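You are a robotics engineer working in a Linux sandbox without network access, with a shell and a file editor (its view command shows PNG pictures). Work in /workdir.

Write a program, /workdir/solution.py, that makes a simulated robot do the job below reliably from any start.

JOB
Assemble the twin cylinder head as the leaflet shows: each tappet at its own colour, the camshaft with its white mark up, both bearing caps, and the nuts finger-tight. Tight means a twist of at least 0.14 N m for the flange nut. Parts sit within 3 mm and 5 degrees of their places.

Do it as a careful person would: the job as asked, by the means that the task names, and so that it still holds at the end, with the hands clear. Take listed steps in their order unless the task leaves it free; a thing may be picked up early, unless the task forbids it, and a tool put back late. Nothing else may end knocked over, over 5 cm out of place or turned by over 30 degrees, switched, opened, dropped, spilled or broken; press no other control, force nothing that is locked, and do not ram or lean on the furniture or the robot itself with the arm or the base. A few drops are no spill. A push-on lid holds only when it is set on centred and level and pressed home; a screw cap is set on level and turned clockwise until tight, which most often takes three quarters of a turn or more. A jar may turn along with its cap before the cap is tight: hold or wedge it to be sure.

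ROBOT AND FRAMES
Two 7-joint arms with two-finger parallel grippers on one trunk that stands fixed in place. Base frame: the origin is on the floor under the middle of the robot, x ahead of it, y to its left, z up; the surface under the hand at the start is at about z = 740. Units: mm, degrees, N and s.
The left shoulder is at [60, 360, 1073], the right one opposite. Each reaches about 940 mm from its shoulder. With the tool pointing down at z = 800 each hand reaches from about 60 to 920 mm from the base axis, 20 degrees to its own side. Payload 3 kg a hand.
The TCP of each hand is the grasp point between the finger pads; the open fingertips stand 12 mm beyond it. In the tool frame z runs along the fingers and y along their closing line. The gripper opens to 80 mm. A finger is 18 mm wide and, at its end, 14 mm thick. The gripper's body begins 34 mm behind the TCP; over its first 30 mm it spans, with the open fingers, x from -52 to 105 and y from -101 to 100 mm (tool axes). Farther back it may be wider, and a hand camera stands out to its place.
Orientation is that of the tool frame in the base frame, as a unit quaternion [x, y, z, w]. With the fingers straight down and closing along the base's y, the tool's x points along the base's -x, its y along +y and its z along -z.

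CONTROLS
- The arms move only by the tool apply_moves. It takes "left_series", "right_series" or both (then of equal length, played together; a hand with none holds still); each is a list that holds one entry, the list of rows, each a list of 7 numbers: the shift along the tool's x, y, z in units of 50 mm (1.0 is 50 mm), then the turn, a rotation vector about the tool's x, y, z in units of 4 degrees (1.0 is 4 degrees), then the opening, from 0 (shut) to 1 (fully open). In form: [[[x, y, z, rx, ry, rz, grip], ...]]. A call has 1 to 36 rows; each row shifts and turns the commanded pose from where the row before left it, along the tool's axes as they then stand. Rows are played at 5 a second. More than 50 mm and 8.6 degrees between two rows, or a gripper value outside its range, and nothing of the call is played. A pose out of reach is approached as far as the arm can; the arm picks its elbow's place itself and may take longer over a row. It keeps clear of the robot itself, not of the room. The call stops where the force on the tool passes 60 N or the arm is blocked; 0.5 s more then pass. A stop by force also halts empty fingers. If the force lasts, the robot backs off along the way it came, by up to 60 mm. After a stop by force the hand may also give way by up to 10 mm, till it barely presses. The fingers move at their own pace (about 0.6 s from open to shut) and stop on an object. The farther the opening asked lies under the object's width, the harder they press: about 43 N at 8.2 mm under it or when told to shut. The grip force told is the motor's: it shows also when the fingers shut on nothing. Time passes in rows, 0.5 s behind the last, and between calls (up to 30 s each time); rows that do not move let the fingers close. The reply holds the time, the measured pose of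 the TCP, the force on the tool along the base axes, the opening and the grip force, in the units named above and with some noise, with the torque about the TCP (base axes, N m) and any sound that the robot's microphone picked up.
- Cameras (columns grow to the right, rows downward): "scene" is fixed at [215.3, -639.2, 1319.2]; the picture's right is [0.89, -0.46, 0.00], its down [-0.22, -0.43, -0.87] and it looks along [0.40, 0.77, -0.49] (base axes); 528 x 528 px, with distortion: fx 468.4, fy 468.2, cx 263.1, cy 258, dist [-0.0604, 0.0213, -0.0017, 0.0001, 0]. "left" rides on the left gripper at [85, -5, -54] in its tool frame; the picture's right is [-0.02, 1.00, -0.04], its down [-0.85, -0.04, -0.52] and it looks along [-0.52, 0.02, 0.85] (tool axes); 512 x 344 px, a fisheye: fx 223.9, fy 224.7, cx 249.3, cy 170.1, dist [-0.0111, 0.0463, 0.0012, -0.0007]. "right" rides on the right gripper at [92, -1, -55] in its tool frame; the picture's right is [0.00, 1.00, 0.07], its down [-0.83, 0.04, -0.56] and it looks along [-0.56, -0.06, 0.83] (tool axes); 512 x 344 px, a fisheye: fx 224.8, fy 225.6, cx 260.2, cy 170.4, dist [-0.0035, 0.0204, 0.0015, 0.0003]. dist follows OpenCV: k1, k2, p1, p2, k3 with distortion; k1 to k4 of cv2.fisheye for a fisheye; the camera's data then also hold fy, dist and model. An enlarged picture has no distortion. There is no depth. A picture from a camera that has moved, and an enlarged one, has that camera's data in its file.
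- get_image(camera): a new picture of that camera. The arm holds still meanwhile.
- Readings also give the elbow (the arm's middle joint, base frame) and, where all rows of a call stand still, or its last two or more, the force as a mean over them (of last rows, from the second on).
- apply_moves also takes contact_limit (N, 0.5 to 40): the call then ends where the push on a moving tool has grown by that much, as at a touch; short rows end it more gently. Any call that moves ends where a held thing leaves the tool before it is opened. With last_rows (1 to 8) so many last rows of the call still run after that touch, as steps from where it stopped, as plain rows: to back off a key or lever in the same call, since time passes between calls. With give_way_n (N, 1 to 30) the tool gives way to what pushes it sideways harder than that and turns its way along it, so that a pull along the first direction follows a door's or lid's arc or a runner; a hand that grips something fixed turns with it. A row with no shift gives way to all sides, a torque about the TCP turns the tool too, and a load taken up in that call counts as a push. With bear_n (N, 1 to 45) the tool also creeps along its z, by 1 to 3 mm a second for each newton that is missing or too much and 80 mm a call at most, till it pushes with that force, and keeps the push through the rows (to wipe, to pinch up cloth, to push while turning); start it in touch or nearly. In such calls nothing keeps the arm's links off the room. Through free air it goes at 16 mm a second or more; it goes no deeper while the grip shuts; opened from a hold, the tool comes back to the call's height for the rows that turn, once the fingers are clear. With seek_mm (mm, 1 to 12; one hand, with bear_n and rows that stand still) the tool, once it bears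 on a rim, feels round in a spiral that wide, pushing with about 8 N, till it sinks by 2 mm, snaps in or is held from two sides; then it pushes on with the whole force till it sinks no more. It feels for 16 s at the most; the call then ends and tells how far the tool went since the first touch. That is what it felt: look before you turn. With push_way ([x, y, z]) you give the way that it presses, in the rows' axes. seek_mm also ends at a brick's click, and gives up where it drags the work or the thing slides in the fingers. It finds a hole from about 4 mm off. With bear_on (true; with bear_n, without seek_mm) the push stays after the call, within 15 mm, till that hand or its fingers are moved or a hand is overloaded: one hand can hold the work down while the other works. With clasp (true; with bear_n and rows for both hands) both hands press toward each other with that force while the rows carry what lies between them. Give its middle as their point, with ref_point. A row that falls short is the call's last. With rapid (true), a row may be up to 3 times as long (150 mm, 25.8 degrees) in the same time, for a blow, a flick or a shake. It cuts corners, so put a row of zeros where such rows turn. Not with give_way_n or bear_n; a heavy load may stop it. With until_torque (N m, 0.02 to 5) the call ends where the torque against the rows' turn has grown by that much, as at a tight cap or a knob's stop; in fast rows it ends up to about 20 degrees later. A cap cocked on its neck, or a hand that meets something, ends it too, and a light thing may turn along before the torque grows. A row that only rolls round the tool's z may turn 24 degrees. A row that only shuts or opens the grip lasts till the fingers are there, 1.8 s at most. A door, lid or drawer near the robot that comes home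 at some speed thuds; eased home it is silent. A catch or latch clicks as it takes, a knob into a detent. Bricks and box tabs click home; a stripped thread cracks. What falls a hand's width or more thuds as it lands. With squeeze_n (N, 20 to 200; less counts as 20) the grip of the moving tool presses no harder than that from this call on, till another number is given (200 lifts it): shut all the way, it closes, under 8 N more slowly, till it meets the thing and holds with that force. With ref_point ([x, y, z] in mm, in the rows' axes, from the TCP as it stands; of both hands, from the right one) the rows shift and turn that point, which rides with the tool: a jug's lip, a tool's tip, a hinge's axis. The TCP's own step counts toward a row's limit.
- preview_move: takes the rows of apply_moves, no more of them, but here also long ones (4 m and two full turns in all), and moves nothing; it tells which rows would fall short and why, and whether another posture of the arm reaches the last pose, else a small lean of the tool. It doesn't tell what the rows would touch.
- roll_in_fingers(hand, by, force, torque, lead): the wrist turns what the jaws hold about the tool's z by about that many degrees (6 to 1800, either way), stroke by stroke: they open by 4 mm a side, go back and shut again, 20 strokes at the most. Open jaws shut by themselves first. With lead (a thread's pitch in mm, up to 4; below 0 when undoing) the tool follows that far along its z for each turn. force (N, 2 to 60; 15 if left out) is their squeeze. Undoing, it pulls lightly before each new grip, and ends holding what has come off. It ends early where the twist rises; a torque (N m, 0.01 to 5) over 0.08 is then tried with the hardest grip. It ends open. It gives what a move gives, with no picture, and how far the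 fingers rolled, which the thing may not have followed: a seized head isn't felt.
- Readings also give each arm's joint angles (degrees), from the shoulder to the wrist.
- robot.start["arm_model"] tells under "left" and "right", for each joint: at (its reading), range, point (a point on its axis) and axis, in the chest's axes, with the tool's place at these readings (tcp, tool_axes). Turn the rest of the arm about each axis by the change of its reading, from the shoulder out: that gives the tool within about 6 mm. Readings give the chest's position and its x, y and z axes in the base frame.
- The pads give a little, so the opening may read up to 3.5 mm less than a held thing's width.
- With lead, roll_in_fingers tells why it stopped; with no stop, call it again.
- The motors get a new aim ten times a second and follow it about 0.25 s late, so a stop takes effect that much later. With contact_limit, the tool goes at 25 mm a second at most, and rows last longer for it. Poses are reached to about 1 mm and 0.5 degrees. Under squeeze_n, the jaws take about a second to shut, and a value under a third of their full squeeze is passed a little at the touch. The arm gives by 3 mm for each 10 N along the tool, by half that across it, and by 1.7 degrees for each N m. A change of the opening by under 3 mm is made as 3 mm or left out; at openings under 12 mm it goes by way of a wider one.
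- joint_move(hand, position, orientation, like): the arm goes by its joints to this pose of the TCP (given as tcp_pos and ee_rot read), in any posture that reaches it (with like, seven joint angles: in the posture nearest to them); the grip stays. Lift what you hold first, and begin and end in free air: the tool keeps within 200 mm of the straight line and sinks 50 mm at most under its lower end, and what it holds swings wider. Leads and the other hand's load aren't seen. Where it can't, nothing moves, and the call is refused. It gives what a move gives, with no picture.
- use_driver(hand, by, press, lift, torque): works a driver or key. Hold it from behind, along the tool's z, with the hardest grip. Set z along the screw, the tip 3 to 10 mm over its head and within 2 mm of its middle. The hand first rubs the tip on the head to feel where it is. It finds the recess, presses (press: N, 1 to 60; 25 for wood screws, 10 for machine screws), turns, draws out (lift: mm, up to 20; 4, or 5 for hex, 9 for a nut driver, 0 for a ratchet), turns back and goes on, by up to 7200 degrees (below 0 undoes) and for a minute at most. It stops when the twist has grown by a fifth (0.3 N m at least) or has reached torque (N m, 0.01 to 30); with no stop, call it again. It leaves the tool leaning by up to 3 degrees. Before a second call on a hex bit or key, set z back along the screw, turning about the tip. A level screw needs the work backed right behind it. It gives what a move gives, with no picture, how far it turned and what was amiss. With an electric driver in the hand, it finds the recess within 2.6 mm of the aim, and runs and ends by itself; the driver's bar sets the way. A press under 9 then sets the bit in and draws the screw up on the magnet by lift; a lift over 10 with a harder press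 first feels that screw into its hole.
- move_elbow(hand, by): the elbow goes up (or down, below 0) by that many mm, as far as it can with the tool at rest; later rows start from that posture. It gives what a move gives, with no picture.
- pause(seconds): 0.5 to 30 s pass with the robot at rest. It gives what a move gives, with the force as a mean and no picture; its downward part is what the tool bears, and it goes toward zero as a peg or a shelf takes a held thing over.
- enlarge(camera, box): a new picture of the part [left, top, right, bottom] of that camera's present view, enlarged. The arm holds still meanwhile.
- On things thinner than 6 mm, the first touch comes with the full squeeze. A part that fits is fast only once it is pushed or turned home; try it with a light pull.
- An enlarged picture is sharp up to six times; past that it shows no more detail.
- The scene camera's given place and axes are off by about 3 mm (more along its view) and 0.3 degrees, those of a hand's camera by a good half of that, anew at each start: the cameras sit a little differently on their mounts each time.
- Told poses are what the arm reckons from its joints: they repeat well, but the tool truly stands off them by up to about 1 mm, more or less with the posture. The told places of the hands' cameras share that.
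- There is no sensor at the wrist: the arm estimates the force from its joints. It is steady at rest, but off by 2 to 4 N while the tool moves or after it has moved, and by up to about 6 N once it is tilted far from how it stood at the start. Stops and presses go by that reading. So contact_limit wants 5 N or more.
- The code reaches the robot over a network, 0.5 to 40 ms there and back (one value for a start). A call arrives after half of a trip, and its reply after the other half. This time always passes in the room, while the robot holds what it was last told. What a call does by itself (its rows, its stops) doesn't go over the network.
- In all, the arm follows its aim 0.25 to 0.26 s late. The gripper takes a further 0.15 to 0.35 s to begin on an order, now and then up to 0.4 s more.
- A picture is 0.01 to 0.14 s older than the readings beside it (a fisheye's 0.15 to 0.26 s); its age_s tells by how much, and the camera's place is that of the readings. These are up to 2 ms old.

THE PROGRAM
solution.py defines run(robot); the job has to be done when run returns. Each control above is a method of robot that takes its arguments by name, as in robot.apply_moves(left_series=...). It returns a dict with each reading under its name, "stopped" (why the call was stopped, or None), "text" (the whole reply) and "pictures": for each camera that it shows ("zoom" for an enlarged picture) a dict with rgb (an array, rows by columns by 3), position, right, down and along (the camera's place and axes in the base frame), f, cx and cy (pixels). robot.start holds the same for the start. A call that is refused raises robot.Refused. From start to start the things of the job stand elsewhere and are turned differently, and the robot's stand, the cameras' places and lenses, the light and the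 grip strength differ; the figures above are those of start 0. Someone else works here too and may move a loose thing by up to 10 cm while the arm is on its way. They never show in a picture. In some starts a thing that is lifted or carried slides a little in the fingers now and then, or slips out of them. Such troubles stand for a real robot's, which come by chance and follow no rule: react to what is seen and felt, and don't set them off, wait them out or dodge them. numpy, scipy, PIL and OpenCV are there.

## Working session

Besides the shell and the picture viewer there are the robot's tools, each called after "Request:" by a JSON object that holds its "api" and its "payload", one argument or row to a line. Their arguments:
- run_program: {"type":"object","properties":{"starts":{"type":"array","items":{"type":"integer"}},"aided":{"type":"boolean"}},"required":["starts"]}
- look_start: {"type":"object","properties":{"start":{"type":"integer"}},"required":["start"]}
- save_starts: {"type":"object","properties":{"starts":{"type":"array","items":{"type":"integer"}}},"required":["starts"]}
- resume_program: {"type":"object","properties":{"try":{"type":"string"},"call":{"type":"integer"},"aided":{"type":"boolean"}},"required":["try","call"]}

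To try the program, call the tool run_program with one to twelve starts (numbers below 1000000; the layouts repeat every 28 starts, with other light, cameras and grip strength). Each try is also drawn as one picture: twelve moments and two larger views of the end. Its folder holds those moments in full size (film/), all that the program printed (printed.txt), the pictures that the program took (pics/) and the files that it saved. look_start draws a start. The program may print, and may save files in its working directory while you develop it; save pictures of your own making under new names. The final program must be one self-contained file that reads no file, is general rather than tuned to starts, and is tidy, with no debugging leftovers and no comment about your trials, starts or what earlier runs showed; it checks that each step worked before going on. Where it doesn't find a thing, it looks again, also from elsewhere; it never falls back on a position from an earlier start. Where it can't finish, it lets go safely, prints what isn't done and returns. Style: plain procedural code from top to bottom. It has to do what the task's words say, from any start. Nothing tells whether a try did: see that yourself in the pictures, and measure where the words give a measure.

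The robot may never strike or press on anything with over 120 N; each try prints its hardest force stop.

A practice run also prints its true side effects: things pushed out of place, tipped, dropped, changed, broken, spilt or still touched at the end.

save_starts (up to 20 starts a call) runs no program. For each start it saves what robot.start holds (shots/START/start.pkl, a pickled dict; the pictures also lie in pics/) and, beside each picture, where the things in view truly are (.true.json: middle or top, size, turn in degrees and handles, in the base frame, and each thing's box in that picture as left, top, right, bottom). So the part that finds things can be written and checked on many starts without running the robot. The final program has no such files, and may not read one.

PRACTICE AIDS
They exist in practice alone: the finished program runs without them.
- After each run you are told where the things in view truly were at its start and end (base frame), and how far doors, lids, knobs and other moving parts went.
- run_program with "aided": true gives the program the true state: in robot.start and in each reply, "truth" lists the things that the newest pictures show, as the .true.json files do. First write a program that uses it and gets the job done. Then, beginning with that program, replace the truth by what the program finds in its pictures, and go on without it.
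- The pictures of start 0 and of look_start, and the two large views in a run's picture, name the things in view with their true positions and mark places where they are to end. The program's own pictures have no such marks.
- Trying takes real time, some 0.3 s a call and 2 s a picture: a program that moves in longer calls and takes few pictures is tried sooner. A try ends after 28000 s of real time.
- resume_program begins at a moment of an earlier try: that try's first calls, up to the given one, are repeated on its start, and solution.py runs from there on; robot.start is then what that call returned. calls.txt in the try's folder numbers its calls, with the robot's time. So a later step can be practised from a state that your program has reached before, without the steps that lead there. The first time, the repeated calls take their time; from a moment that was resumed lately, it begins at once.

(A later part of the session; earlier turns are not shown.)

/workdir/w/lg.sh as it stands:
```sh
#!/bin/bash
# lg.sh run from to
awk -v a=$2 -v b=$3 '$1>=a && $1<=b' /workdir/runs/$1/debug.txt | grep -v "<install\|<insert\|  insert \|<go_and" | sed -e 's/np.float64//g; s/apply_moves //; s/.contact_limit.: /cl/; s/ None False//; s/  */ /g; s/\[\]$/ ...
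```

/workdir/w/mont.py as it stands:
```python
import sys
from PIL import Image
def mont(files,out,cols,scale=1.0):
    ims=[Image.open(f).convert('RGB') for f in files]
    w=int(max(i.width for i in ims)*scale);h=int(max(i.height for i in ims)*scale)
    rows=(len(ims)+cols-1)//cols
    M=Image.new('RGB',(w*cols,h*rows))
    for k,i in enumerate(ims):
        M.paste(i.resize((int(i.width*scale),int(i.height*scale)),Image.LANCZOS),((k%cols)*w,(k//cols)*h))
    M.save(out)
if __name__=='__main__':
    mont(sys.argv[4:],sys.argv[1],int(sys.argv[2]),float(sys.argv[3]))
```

```bash
cd /workdir; f() { w/lg.sh $1 $2 $3 175 | sed 's/False None//; s/; the commanded.*//' | grep -v "survey\|find_long\|go_and\|520\. 11\|identify.*None"; }; f 053_start246 136 146; echo; f 053_start246 196 250 | grep -v "travel.*True"; echo; f 053_start244 185 189; echo; f 053_start240 85 87; f 053_start240 128 137
```

```text
 136 236 refit tappet 0.79 (([-0.12,0.02,-2.49]),([-0.23,-0.2,-0.01]))
 136 236 seat_error right {tappet P([ 635.7 -196.2 836.9] y51.8 t0.2) False blue} seat -> (-0.49,0.31) 
 136 236 <sits_well -> True 
 136 236 install seat[ 643.8 -136.9 863. ]
 136 236 pick ({camshaft P([504.4 -58.7 767.3] y-105.8 t63.9) }) seat
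 137 236 plan_grip ({camshaft P([504.4 -58.7 767.3] y-105.8 t63.9) }) seat -> right P([502.9 -58.3 774.8] y74.0 t161.1) w25.1 c30.6 [2.4s]
 138 241 travel right P([484.3 -52.9 831.5] y74.0 t161.1) -> True 
 140 241 refit camshaft 0.62 (([0.47,-0.6,0.02]),([-0.52,-1.48,-0.52]))
 140 241 look_again right {camshaft P([504.4 -58.7 767.3] y-105.8 t63.9) } -> True 
 141 241 plan_grip ({camshaft P([504.9 -59.3 767.3] y-106.2 t65.5) }) seat -> right P([503.2 -58.8 775. ] y73.5 t159.5) w25.1 c30.6 [2.2s]
 142 245 travel right P([483.1 -52.9 831.2] y73.5 t159.5) -> True 
 143 249 * {cl9} [502.3, -58.6, 775.7] F [-0.2, -0.2, 1.2] gap 25.4 ["stopped in row 14 (right hand): the force on the tool changed by as much as was asked
 144 252 <pick -> None [5.2s]
 144 252 pick ({camshaft P([504.9 -59.3 767.3] y-106.2 t65.5) }) seat
 145 260 travel right P([ 330. -520.2 1123. ] y-0.0 t180.0) -> True 
 146 260 plan_grip ({camshaft P([504.9 -59.3 767.3] y-106.2 t65.5) }) seat -> left P([503.2 -58.8 775. ] y-106.5 t159.5) w25.1 c33.0 [2.5s]

 197 379 fit_camshaft P([530.4 -67.4 774.7] y-96.0 t0.0) -> (P([531.4 -64.5 762.2] y-98.6 t52.9),0.49) [2.4s]
 197 379 pick ({camshaft P([531.4 -64.5 762.2] y-98.6 t52.9) }) seat
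 199 392 plan_grip ({camshaft P([531.4 -64.5 762.2] y-98.6 t52.9) }) seat -> right P([537. -18.5 769.2] y84.2 t130.6) w34.0 c38.0 [2.9s]
 201 400 * {cl12} [544.8, -18.4, 829.3] F [0.8, -3.2, 1.4] gap 34.5 
 203 400 refit camshaft 0.63 (([-0.29,-0.34,0.34]),([0.26,0.15,-0.49]))
 203 400 look_again right {camshaft P([531.4 -64.5 762.2] y-98.6 t52.9) } -> True 
 204 400 plan_grip ({camshaft P([531.1 -64.9 762.6] y-99.4 t52.7) }) seat -> right P([537.1 -18.1 769.2] y83.7 t124.7) w34.0 c37.4 [2.5s]
 206 407 * {cl12} [544.1, -19.0, 828.4] F [0.4, -1.7, 1.0] gap 34.5 
 207 409 * {cl9} [540.7, -17.8, 793.3] F [-0.4, -1.9, 0.4] gap 34.5 ["stopped in row 9 (right hand): the force on the tool changed by as much as was asked
 208 412 <pick -> None [6.1s]
 208 412 pick ({camshaft P([531.1 -64.9 762.6] y-99.4 t52.7) }) seat
 209 412 plan_grip ({camshaft P([531.1 -64.9 762.6] y-99.4 t52.7) }) seat -> right P([537.1 -18.1 769.2] y83.7 t124.7) w34.0 c40.3 [2.4s]
 211 417 * {cl12} [544.4, -19.2, 829.0] F [1.2, -2.2, -0.4] gap 34.5 
 213 417 refit camshaft 0.61 (([0.75,0.27,0.12]),([0.06,-0.01,0.45]))
 213 417 look_again right {camshaft P([531.1 -64.9 762.6] y-99.4 t52.7) } -> True 
 214 417 plan_grip ({camshaft P([531.8 -64.6 762.7] y-99.0 t52.7) }) seat -> right P([537.5 -18.6 769.9] y84.1 t130.6) w34.0 c38.7 [2.5s]
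 216 424 * {cl12} [545.4, -19.3, 829.4] F [2.1, -1.0, 0.9] gap 34.5 
 217 426 * {cl9} [539.7, -17.7, 786.8] F [0.5, -2.2, 0.9] gap 34.5 ["stopped in row 11 (right hand): the force on the tool changed by as much as was asked
 218 429 <pick -> None [5.6s]
 218 429 pick ({camshaft P([531.8 -64.6 762.7] y-99.0 t52.7) }) seat
 220 439 plan_grip ({camshaft P([531.8 -64.6 762.7] y-99.0 t52.7) }) seat -> left P([537.5 -17.8 769.3] y84.1 t124.7) w34.0 c42.0 [3.6s]
 222 450 * {cl12} [542.6, -19.5, 829.5] F [-2.7, -0.9, 1.0] gap 34.2 
 224 450 refit camshaft 0.61 (([-0.08,-0.35,0.1]),([-0.12,0.,0.37]))
 224 450 look_again left {camshaft P([531.8 -64.6 762.7] y-99.0 t52.7) } -> True 
 226 461 plan_grip ({camshaft P([531.8 -64.9 762.8] y-98.5 t52.7) }) seat -> right P([537.1 -18.9 770. ] y84.5 t130.6) w34.0 c47.9 [3.4s]
 228 469 * {cl12} [544.5, -20.4, 829.1] F [0.8, -2.4, 0.6] gap 34.5 
 230 469 refit camshaft 0.63 (([0.24,-0.08,-0.17]),([0.05,0.04,-0.]))
 230 469 look_again right {camshaft P([531.8 -64.9 762.8] y-98.5 t52.7) } -> True 
 231 469 plan_grip ({camshaft P([532. -65. 762.6] y-98.5 t52.7) }) seat -> right P([537.4 -19. 769.8] y84.5 t130.6) w34.0 c45.6 [2.8s]
 233 476 * {cl12} [545.3, -19.9, 829.3] F [1.3, -2.1, 1.2] gap 34.5 
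 234 479 * {cl9} [539.8, -18.7, 786.6] F [0.6, -1.4, 2.6] gap 34.5 ["stopped in row 11 (right hand): the force on the tool changed by as much as was asked
 235 481 <pick -> None [11.3s]
 235 481 pick ({camshaft P([532. -65. 762.6] y-98.5 t52.7) }) seat
 237 493 plan_grip ({camshaft P([532. -65. 762.6] y-98.5 t52.7) }) seat -> left P([545. 68.4 770.7] y-96.0 t172.4) w51.3 c54.5 [4.6s]
 240 499 refit camshaft 0.62 (([1.63,0.91,-0.06]),([0.32,-0.06,0.31]))
 240 499 look_again left {camshaft P([532. -65. 762.6] y-98.5 t52.7) } -> True 
 241 499 plan_grip ({camshaft P([533.6 -64.1 762.6] y-98.6 t52.7) }) seat -> left P([545.9 69.3 771.4] y-95.8 t172.3) w51.3 c52.1 [3.6s]
 245 511 shut 41.0 62.7
 247 511 refit camshaft 0.62 (([-0.09,1.63,0.31]),([0.14,-0.17,-0.05]))
 247 511 measure_held left -> True 
 247 511 <pick -> left [9.6s]
 247 511 drag_clear left
 248 519 * {cl15} [556.8, 171.8, 772.9] F [0.1, 0.4, -2.6] gap 41.0 
 249 521 * {cl15} [556.5, 177.9, 776.8] F [0.2, -0.5, 4.5] gap 41.0 

 185 313 shut 21.2 46.9
 186 313 refit cap 0.20 None
 186 313 measure_held right -> False 
 187 313 refit cap 0.24 None
 187 313 measure_held right -> False 
 189 318 <pick -> None [2.1s]
 189 318 pick ({cap P([ 880.9 -160.3 744.3] y10.8 t0.2) }) seat

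 85 179 refit tappet 0.81 (([0.15,0.02,-3.72]),([-0.58,0.53,-0.03]))
 85 179 seat_error left {tappet P([768.7 -27.7 826. ] y-104.0 t0.3) False red} seat -> (-1.72,0.78) 
 85 179 <sits_well -> True 
 85 179 install seat[759.1 -64.8 824.1]
 85 179 pick ({tappet P([657.5 39.1 751. ] y0.0 t0.1) False yellow}) seat
 86 181 ! short left [ 437.81 -548.52 -238.8 ] 103.9 [27.9, 74.8, 3.4, 25.2, -3.4, 79.9, -74.6] 
 86 181 travel left P([ 330. 519.9 1122.9] y-0.0 t180.0) -> False 
 87 181 preview: right hand would fall short: row 12, 13, 14, 15, 16, 17, 18 (row 12: the arm would meet the other arm; short by 44.0 mm and 0.0 degrees; another posture of th
 128 270 refit tappet 0.71 (([0.17,0.14,-3.32]),([-0.7,0.47,0.06]))
 128 270 seat_error left {tappet P([ 749.4 -101.4 825.8] y-44.5 t0.2) False green} seat -> (-1.32,0.84) 
 128 270 <sits_well -> True 
 128 270 install seat[ 740.4 -138.2 824.1]
 128 270 pick ({tappet P([763. 125.8 750.8] y0.5 t0.1) False blue}) seat
 129 270 plan_grip ({tappet P([763. 125.8 750.8] y0.5 t0.1) False blue}) seat -> left P([763. 125.8 763.7] y-59.5 t180.0) w38.3 c12.3 [4.1s]
 130 277 travel left P([763. 125.8 823.7] y-59.5 t180.0) -> True 
 131 277 identify [763.04 125.79 738.44] 10 -> (tappet,P([763.1 127. 749.5] y0.1 t0.2)) 
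 131 277 refit tappet 0.77 (([0.09,-0.14,-0.25]),([-0.02,-0.02,0.15]))
 131 277 look_again left {tappet P([763. 125.8 750.8] y0.5 t0.1) False blue} -> True 
 132 277 plan_grip ({tappet P([763.2 126.9 749.3] y0.2 t0.1) False blue}) seat -> left P([763.2 126.9 762.2] y-59.8 t180.0) w38.3 c12.2 [4.2s]
 133 284 travel left P([763.2 126.9 822.2] y-59.8 t180.0) -> True 
 135 289 shut 27.0 56.0
 136 289 refit tappet 0.71 (([-0.19,0.05,0.25]),([-0.04,0.06,0.02]))
 136 289 measure_held left -> True 
 136 289 <pick -> left [9.4s]
 136 289 line_up left seat
 136 289 <line_up -> None 
 136 289 set_down left seat
```

```bash
cd /workdir; f() { w/lg.sh $1 $2 $3 175 | sed 's/False None//; s/; the commanded.*//' | grep -v "survey\|find_long\|go_and\|identify.*None"; }; f 053_start246 147 196 | grep -v "travel.*True\|look_again\|refit\|measure_held\|forget\|<pick\| pick"; echo; f 053_start240 87 90; grep "^\[8[3-9]," runs/053_start240/joints.txt; sed -n 84,90p runs/053_start240/calls.txt; grep -c "! short" runs/049_*/debug.txt runs/053_*/debug.txt | grep -v ":0"; rm -f w/m.png; python3 w/mont.py w/m.png 3 0.8 runs/053_start244/o018[67].jpg runs/053_start246/o0197.jpg
```

```text
 150 268 plan_grip ({camshaft P([505.2 -58.9 767.5] y-106.5 t66.7) }) seat -> left P([543. 69.7 770.5] y-106.5 t173.3) w51.3 c57.3 [3.9s]
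 154 281 shut 41.0 63.3
 156 281 drag_clear left
 157 284 * {cl15} [543.0, 71.4, 769.9] F [-0.6, -0.8, 0.0] gap 41.0 ["stopped in row 9 (left hand): the force on the tool changed by as much as was asked
 159 288 <drag_clear -> None 
 163 294 fit_camshaft P([502.5 -60.4 774.8] y-106.5 t0.0) -> (P([503.8 -58.3 767.1] y-105.7 t66.9),0.53) [4.1s]
 164 294 plan_grip ({camshaft P([503.8 -58.3 767.1] y-105.7 t66.9) }) seat -> left P([541.4 70.4 769.4] y-106.4 t173.1) w51.3 c58.9 [5.2s]
 168 311 plan_grip ({camshaft P([506.4 -57.2 767.3] y-106.8 t67.6) }) seat -> left P([543.9 71.5 770.8] y-106.4 t172.4) w51.3 c57.2 [4.9s]
 171 324 shut 41.0 62.8
 173 324 drag_clear left
 174 326 * {cl15} [543.9, 72.2, 770.6] F [1.9, 0.3, -0.6] gap 41.0 ["stopped in row 8 (left hand): the force on the tool changed by as much as was asked
 176 331 <drag_clear -> None 
 180 337 fit_camshaft P([503.1 -60.3 774.7] y-106.4 t0.0) -> (P([504.4 -58.3 767.1] y-105.6 t67.0),0.54) [3.2s]
 181 337 plan_grip ({camshaft P([504.4 -58.3 767.1] y-105.6 t67.0) }) seat -> left P([541.8 70.5 769.3] y-106.3 t173.0) w51.3 c59.0 [4.9s]
 185 353 plan_grip ({camshaft P([506.2 -57.5 767.4] y-106.7 t67.6) }) seat -> left P([543.4 71.3 770.9] y-106.3 t172.4) w51.3 c57.2 [5.0s]
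 188 365 shut 41.0 62.7
 190 365 drag_clear left
 191 368 * {cl15} [544.2, 71.8, 770.9] F [2.3, 0.1, -0.9] gap 41.0 ["stopped in row 9 (left hand): the force on the tool changed by as much as was asked
 193 372 <drag_clear -> None 

 87 181 preview: right hand would fall short: row 12, 13, 14, 15, 16, 17, 18 (row 12: the arm would meet the other arm; short by 44.0 mm and 0.0 degrees; another posture of th
 88 189 travel left P([ 330. 519.9 1122.9] y-0.0 t180.0) -> True 
 89 189 plan_grip ({tappet P([657.5 39.1 751. ] y0.0 t0.1) False yellow}) seat -> right P([656. 39.4 765.5] y-15.0 t168.0) w38.3 c2.9 [1.4s]
 90 197 travel right P([656. 39.3 825.5] y-15.0 t168.0) -> True 
[83, 'apply_moves', 'left', [27.7, 77.9, 4.2, 26.1, -4.2, 75.9, -74.4], [345.9, 203.0, 1058.9], [767.6, -28.8, 839.0], [0.787, 0.616, 0.001, 0.001]]
[84, 'apply_moves', 'left', [27.9, 75.6, 3.3, 25.3, -3.3, 78.9, -74.6], [346.1, 202.9, 1072.1], [768.3, -28.7, 873.0], [0.787, 0.616, 0.0, 0.002]]
[86, 'apply_moves', 'left', [27.9, 74.8, 3.4, 25.2, -3.4, 79.9, -74.6], [346.0, 203.0, 1076.1], [767.8, -28.6, 884.1], [0.787, 0.616, 0.001, 0.001]]
[88, 'apply_moves', 'left', [-9.6, -46.8, -17.0, 150.2, -12.6, 75.8, -18.2], [-117.9, 354.1, 1346.9], [331.8, 520.8, 1122.3], [-0.001, 1.0, -0.002, -0.001]]
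84 179.1 s apply_moves
85 179.2 s enlarge
86 181.0 s apply_moves
87 181.2 s preview_move
88 189.1 s apply_moves
89 189.2 s preview_move
90 197.1 s apply_moves
runs/049_start230/debug.txt:1
runs/053_start240/debug.txt:2
```

View /workdir/w/m.png

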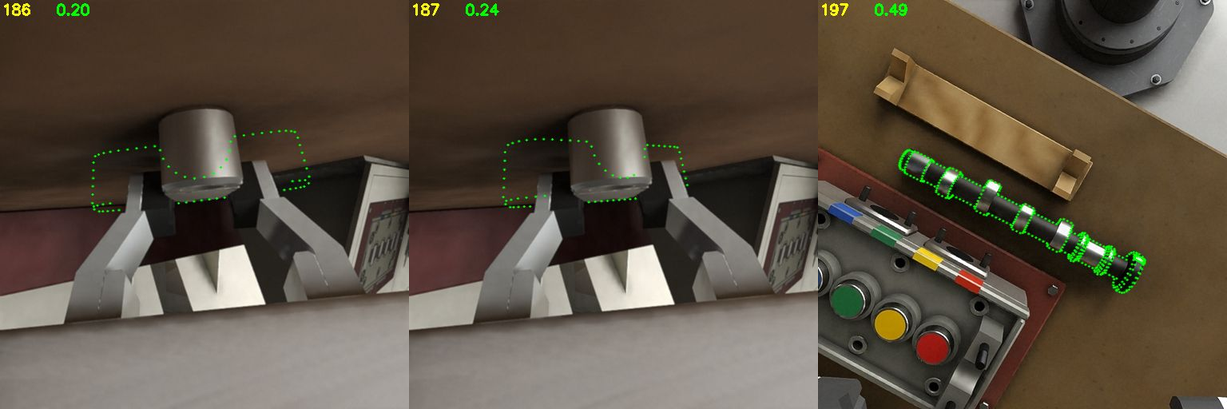

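```bash
cd /workdir && wc -l src/*.py && cat w/build.sh && cat src/e_motion.py src/z_run.py
```

```text
   97 src/a_geometry.py
  206 src/b_models.py
  212 src/c_vision.py
  371 src/d_finding.py
  299 src/e_motion.py
  204 src/f_survey.py
  168 src/g_plan.py
  380 src/h_handle.py
   81 src/z_run.py
 2018 total
#!/bin/bash
cd /workdir; cat src/*.py > solution.py; for f in "$@"; do cat w/$f.py >> solution.py; done; python3 -c "import solution"
# ---------------------------------------------------------------- the arms and their cameras

REACH = 705  # from the shoulder to the wrist, with the elbow still a little bent


def read_tool(reading, hand):
    pose = frame(reading[hand + "_tcp_pos"])
    pose[:3, :3] = Rotation.from_quat(reading[hand + "_ee_rot"]).as_matrix()
    return pose


def new_arm(robot, hand):
    """An arm's state: aim is the pose it was last told, tool the one it reached.

    sense is the way its last joint turns the hand, twist the middle of that joint's range.
    """
    start, joints = robot.start, robot.start["arm_model"][hand]
    tool, lens = read_tool(start, hand), make_view(robot.get_image(camera=hand)["pictures"][hand])
    shoulder = start["chest position"] + np.array(joints["point"][0]) @ np.array(start["chest axes"])
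    sense = -np.sign(np.dot(joints["axis"][6], joints["tool_axes"][2]))
    return SimpleNamespace(
        robot=robot, hand=hand, shoulder=shoulder, sense=sense, twist=sense * np.mean(joints["range"][6]),
        aim=tool, tool=tool, joints=start[hand + "_joint angles"], opening=80.0, gap=80.0,
        part=None, held=None, gripped_at=None, parking=tool_frame(shoulder + (270, 160 * np.sign(shoulder[1]), 50)),
        lens=lens, gains=1.0, told_mount=inverse(tool) @ lens["pose"], mount=inverse(tool) @ lens["pose"])


def note(arm, reply, resync=False):
    """Take in a reply. The aim is drawn toward the reached place, so the next move makes up the miss."""
    arm.tool = read_tool(reply, arm.hand)
    arm.joints, arm.gap = reply[arm.hand + "_joint angles"], reply[arm.hand + "_finger_gap"]
    if arm.opening == 0 and "left the tool" in (reply["stopped"] or ""):
        arm.gap = 0.0
    arrived = not reply["stopped"] and distance(arm.tool, arm.aim) < 9 and turn_between(arm.tool, arm.aim) < 2.2
    arm.aim = shifted(arm.aim, 0.6 * (arm.tool - arm.aim)[:3, 3]) if arrived and not resync else arm.tool
    return arrived


def rows_through(arm, poses):
    """The argument of apply_moves that leads through these poses."""
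    rows = []
    for before, after in zip([arm.aim] + poses, poses):
        step = inverse(before) @ after
        turn = Rotation.from_matrix(step[:3, :3]).as_rotvec(degrees=True)
        rows.append(np.r_[step[:3, 3] / 50, turn / 4, arm.opening / 80].tolist())
    return {arm.hand + "_series": [rows]}


def play(arm, poses, **options):
    """Move through the poses, one a row; tells whether the hand got to the last."""
    for first in range(0, len(poses), 36):
        batch = poses[first:first + 36]
        reply = arm.robot.apply_moves(**rows_through(arm, batch), **options)
        arm.aim = batch[-1]
        if not note(arm, reply):
            return False
    return True


def rows_for(start, goal, step):
    """How many rows a move takes at this many mm a row."""
    return max(distance(start, goal) / step, turn_between(start, goal) / 8)


def eased(rows):
    """Fractions of a move, one a row, so that it starts and ends gently."""
    count = max(1, int(np.ceil(1.5 * rows)))
    share = np.arange(1, count + 1) / count
    return share ** 2 * (3 - 2 * share)


def line(start, goal, step):
    return [blend(start, goal, part) for part in eased(rows_for(start, goal, step))]


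def move(arm, goal, step=20, **options):
    """Move in a straight line; tells whether the hand got there."""
    return play(arm, line(arm.aim, goal, step) + [goal], **options)


def move_exactly(arm, goal, step=4, tolerance=0.45):
    """Move with a light touch, and again until the hand stands right; false if it met something."""
    for _ in range(4):
        if not move(arm, goal, step, contact_limit=9):
            return False
        if np.linalg.norm((goal - arm.tool)[:3, 3] * (1, 1, 0.5)) < tolerance:
            break
    return True


def withdraw(arm, goal):
    """Lift the hand away from the work, in a second go if a part that settles has ended the first."""
    if not move(arm, goal, 8):
        move(arm, goal, 8)


def set_fingers(arm, opening):
    arm.opening = float(np.clip(opening, 0, 80))
    play(arm, [arm.aim] * 3)


def to_polar(arm, pose):
    """Azimuth, radius and height about the shoulder, and the tool's twist, pitch and roll."""
    x, y, _ = pose[:3, 3] - arm.shoulder
    azimuth = np.degrees(np.arctan2(y, x))
    yaw = np.degrees(np.arctan2(-pose[0, 1], pose[1, 1]))
    return np.array([azimuth, np.hypot(x, y), pose[2, 3], arm.twist + wrap(yaw - azimuth - arm.twist),
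                     *lean_for(pose[2, :3])])


def stance(arm):
    """The hand's present polar place, its twist counted the way that the last joint has gone."""
    polar, turned = to_polar(arm, arm.aim), arm.sense * arm.joints[6]
    polar[3] = turned + wrap(polar[3] - turned)
    return polar


def from_polar(arm, polar):
    azimuth, radius, z, twist, pitch, roll = polar
    return tool_frame(apply(frame(arm.shoulder * (1, 1, 0), azimuth), (radius, 0, z)), azimuth + twist, pitch, roll)


def lean_for(direction):
    """The pitch and roll at which this direction of the tool points up."""
    x, y, z = direction
    return np.degrees([np.arctan2(x, -z), np.arcsin(np.clip(y, -1, 1))])


def wrist_points(arm, pose):
    """The middle of the wrist, then more points inside its housing and the forearm."""
    behind = pose[:3, 3] - 207 * pose[:3, 2]
    forearm = unit(unit((behind - arm.shoulder) * (1, 1, 0)) - 0.9 * UP)
    outward = unit(forearm - pose[:3, 2] * (forearm @ pose[:3, 2]))
    axes = np.array([outward, np.cross(outward, pose[:3, 2]), forearm])
    return behind - block((88,), (0, 40, 80), (0, 60, 120)) @ axes


def strain(arm, pose):
    """0 where the arm stands at ease, 1 and more where it cannot reach."""
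    x, y, _ = pose[:3, 3] - 207 * pose[:3, 2] - arm.shoulder
    twist = wrap(np.degrees(np.arctan2(-pose[0, 1], pose[1, 1]) - np.arctan2(y, x)) - arm.twist)
    wrist = wrist_points(arm, pose)[0] - arm.shoulder
    nearest = np.linalg.norm(np.r_[wrist[:2], max(wrist[2], 0)])
    return max(0.0, 1 + (np.linalg.norm(wrist) - REACH) / 75, (290 - nearest) / 60, (abs(twist) - 110) / 42)


def sweep(arm, stops, step):
    """A smooth way through polar places, which keeps the wrist within its range."""
    poses = [from_polar(arm, stop) for stop in stops]
    rows = np.cumsum([0] + [rows_for(start, goal, step) + 1e-6 for start, goal in zip(poses, poses[1:])])
    return [from_polar(arm, [np.interp(part * rows[-1], rows, column) for column in stops.T])
            for part in eased(rows[-1])]


def known_things(world, without=None):
    """The models and poses of all that is known and not in a hand."""
    held = [arm.part for arm in world.arms] + [without]
    return world.fixtures + [(part.model, part.pose) for part in world.parts
                             if not any(part is other for other in held)]


def clearance(points, things, limit=25):
    """The least room between the points and the things, up to a limit."""
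    for model, pose in things:
        local = apply(inverse(pose), points)
        local = local[within(local, model["corners"], limit)]
        for solid in model["solids"] if len(local) else ():
            near = local[within(local, solid["corners"], max(limit, 0))]
            if len(near):
                limit = min(limit, (near @ solid["planes"][:, :3].T + solid["planes"][:, 3]).max(1).min())
    return limit


def within(points, corners, margin):
    return ((points > corners.min(0) - margin) & (points < corners.max(0) + margin)).all(1)


def room_for(world, arm, points, pose, without=None, limit=10):
    """The room that the wrist and these points of the hand have at a pose; none if they reach the table."""
    for cloud, radius in ((apply(pose, points), 0), (wrist_points(arm, pose), 62)):
        if cloud[:, 2].min() - radius < world.table + 1:
            return 0
        limit = clearance(cloud, known_things(world, without), limit + radius) - radius
    return limit


def body_of(arm, opening):
    return hand_points(arm.mount, opening)


def climb(world, arm, body, stops):
    """For each polar place in turn, the height that clears everything up to there."""
    heights = [world.table + 75]
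    for stop in stops:
        z = max(heights[-1], stop[2])
        while room_for(world, arm, body, at_height(from_polar(arm, stop), z), limit=20) < 18:
            z += 10
        heights.append(z)
    return np.array(heights[1:])


def route(world, arm, goal):
    """A low way up, over everything and down to the goal, and how many of its poses are well clear."""
    first, last = stance(arm), to_polar(arm, goal)
    stops = np.linspace(first, last, 2 + int(distance(arm.aim, goal) / 25 + np.abs(last - first)[3:].sum() / 15))
    body = body_of(arm, max(arm.gap, arm.opening))
    if arm.part:
        body = np.vstack([body, apply(arm.held, arm.part.model["edges"][:, :3])])
        stops[:, 2] = stops[:, 2].min()
    for stop in stops[1:-1]:
        stop[1] -= max(0, np.linalg.norm(wrist_points(arm, from_polar(arm, stop))[0] - arm.shoulder) - REACH)
    heights = np.minimum(climb(world, arm, body, stops), climb(world, arm, body, stops[::-1])[::-1])
    stops[:, 2] = ndimage.grey_dilation(heights, structure=-20.0 * np.maximum(abs(np.arange(-15, 16)) - 1, 0))
    step = 22 if arm.part else 38
    up = line(arm.aim, from_polar(arm, stops[0]), step) + sweep(arm, stops, step)
    down = line(up[-1], goal, step)
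    clear = list(itertools.takewhile(lambda pose: room_for(world, arm, body, pose) > 9, down))
    return up + down, len(up + clear)


def travel(world, arm, goal):
    """Follow the route to the goal, feeling the way where room is short; tells whether the hand got there."""
    way, clear = route(world, arm, goal)
    if not play(arm, way[:clear] + [way[clear - 1]]):
        return False
    return clear == len(way) or move(arm, goal, 8, contact_limit=12)


def make_way(world, arm):
    """Park every hand but this one."""
    for other in world.arms:
        if other is not arm and distance(other.aim, other.parking) > 30:
            travel(world, other, other.parking)


def can_follow(world, arm, goal):
    """Park the other hand and ask whether this one can travel to the goal."""
    make_way(world, arm)
    way, _ = route(world, arm, goal)
    try:
        reply = arm.robot.preview_move(**rows_through(arm, way[::-(len(way) // 36 + 1)][::-1]))
    except arm.robot.Refused:
        return False
    return not any("fall short" in key for key in reply)


def picture(world, arm, point, radius, without=None):
    """An enlarged view of the room round a point; what else is known may hide things in it."""
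    ball = point + radius * unit(shell((-1, 1), (-1, 1), (-1, 1), 0.5))
    pixels = project(dict(arm.lens, pose=arm.tool @ arm.mount), ball)
    middle, (height, _, _) = arm.lens["cx"], arm.lens["rgb"].shape
    low = np.clip(pixels.min(0), (middle - 210, 0), (middle + 190, height - 20))
    high = np.clip(pixels.max(0), low + 20, (middle + 210, height))
    reply = arm.robot.enlarge(camera=arm.hand, box=[int(value) for value in (*low, *high)])
    view = make_view(reply["pictures"]["zoom"], arm.gains)
    view["tool"] = view["pose"] @ inverse(arm.told_mount)
    view["pose"] = view["tool"] @ arm.mount
    view["fingers"] = [(finger_model(arm.gap), view["tool"])]
    view["screens"] = view["fingers"] + known_things(world, without)
    if arm.part and arm.part is not without:
        view["screens"].append((arm.part.model, view["tool"] @ arm.held))
    return view


def calibrate_camera(world, arm):
    """Find the camera's colour cast and where it truly sits from how it sees the white hand."""
    arm.gains = white_balance(picture(world, arm, arm.tool[:3, 3], 56)["rgb"])
    for opening in (80, 60, 40):
        set_fingers(arm, opening)
        view = dict(picture(world, arm, arm.tool[:3, 3], opening / 2 + 16), pose=arm.mount, screens=[])
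        error, score = fit(finger_model(arm.gap), np.eye(4), [view], (3, 3, 3, 0.05, 0.05, 0.05),
                           (5, 3, 1.5, 0.8), pivot=arm.mount[:3, 3])
        if score > 0.7:
            arm.mount = inverse(error) @ arm.mount
            return


def go_and_see(world, eye, target, arms=None):
    """Bring a camera as near to the eye point as an arm allows, facing the target; gives that arm."""
    options = []
    for arm, back, yaw, pitch in itertools.product(arms or world.arms, (0, -60, 60, -120, 120, 200, 300, 400),
                                                   range(-180, 180, 20), (0, 12, 24)):
        place = eye - back * unit((eye - arm.shoulder) * (1, 1, 0))
        pose = tool_frame(place, yaw, pitch) @ frame(-arm.mount[:3, 3])
        askew = angle_between(target - place, pose[:3, :3] @ (-0.36, 0, 0.93))
        effort = strain(arm, pose)
        if effort < 0.9:
            switch = distance(arm.aim, arm.parking) < 30
            cost = abs(back) / 20 + (askew / 12) ** 2 + 2 * effort + turn_between(arm.parking, pose) / 50 + switch
            options.append((cost, arm, pose))
    options = ((arm, pose) for _, arm, pose in sorted(options, key=lambda option: option[0])
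               if room_for(world, arm, body_of(arm, 80), pose, limit=25) > 20)
    for arm, pose in itertools.islice(options, 0, 40, 4):
        arm.opening = 80.0
        if can_follow(world, arm, pose) and travel(world, arm, pose):
            return arm
    raise RuntimeError("no hand gets to where it could see the work")


# ---------------------------------------------------------------- the job


def align_camshaft(world):
    """Turn the white mark up again if the camshaft has rolled in its bearings."""
    seat = next(seat for seat in world.seats if seat.kind == "camshaft")
    for _ in range(3):
        error = seat_error(world, None, seat.part, seat)
        if error is None or error[1] < 2.8:
            return
        arm = pick(world, [seat.part], seat)
        if arm:
            pose = arm.tool @ arm.held
            upright = pose @ frame(roll=-np.degrees(np.arctan2(pose[2, 1], pose[2, 2])))
            move(arm, upright @ inverse(pose) @ arm.aim, 1, contact_limit=20)
            let_go(arm)


def retighten(world):
    """Go over the nuts twice more, since each one eases its neighbour on the cap as it comes tight."""
    for seat in [seat for seat in world.seats if seat.kind == "nut"] * 2:
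        seat.done = False
        seat.done = tighten(world, stand_over_nut(world, seat.part), seat.part, seat, snug=True)


def inspect(world):
    """Look over the finished head; a part that has left its place counts as not done."""
    arm = go_and_see(world, over_head(world, 0, -60, 380), over_head(world, 0, 0, SADDLE_Z))
    for seat in reversed(world.seats):
        if seat.done and seat.kind != "tappet":
            seat.offset = locate_head(world, arm, seat)
            seat.done = is_home(seat_error(world, arm, seat.part, seat))


def clear_hands(world):
    """Lower what a hand still holds until it is borne, let go of it and park both hands."""
    for arm in world.arms:
        if arm.part and holds(arm):
            move(arm, at_height(arm.aim, world.table), 5, contact_limit=8)
            let_go(arm, HOVER)
    make_way(world, None)


def new_world(robot):
    """What is known of the work place.

    bare maps the free table, fixtures are models to keep clear of, failures are poses at which
    a hand has failed and doubts are poses at which a part did not turn out to be.
    """
    return SimpleNamespace(arms=[new_arm(robot, hand) for hand in ("left", "right")], table=ROUGH_TABLE_Z,
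                           bare=np.zeros(GRID.shape[:2], bool), fixtures=[], parts=[], seats=[],
                           failures=[], doubts=[], rest=None, last_seen=None)


def assemble(world):
    for arm in world.arms:
        calibrate_camera(world, arm)
    measure_head(world)
    world.seats = list_seats(world)
    survey(world)
    for kind, seats in itertools.groupby(world.seats, lambda seat: seat.kind):
        for seat in seats:
            install(world, seat)
        if kind != "tappet":
            align_camshaft(world)
    retighten(world)
    inspect(world)


def run(robot):
    world = new_world(robot)
    try:
        assemble(world)
    except (RuntimeError, ValueError, cv2.error, robot.Refused) as trouble:
        print("Stopped:", trouble)
    undone = [f"{seat.colour or ''} {seat.kind}".strip() for seat in world.seats if not seat.done]
    if undone or not world.seats:
        print("Not fitted:", ", ".join(undone) or "all parts")
    else:
        print("The cylinder head is assembled.")
    clear_hands(world)
```

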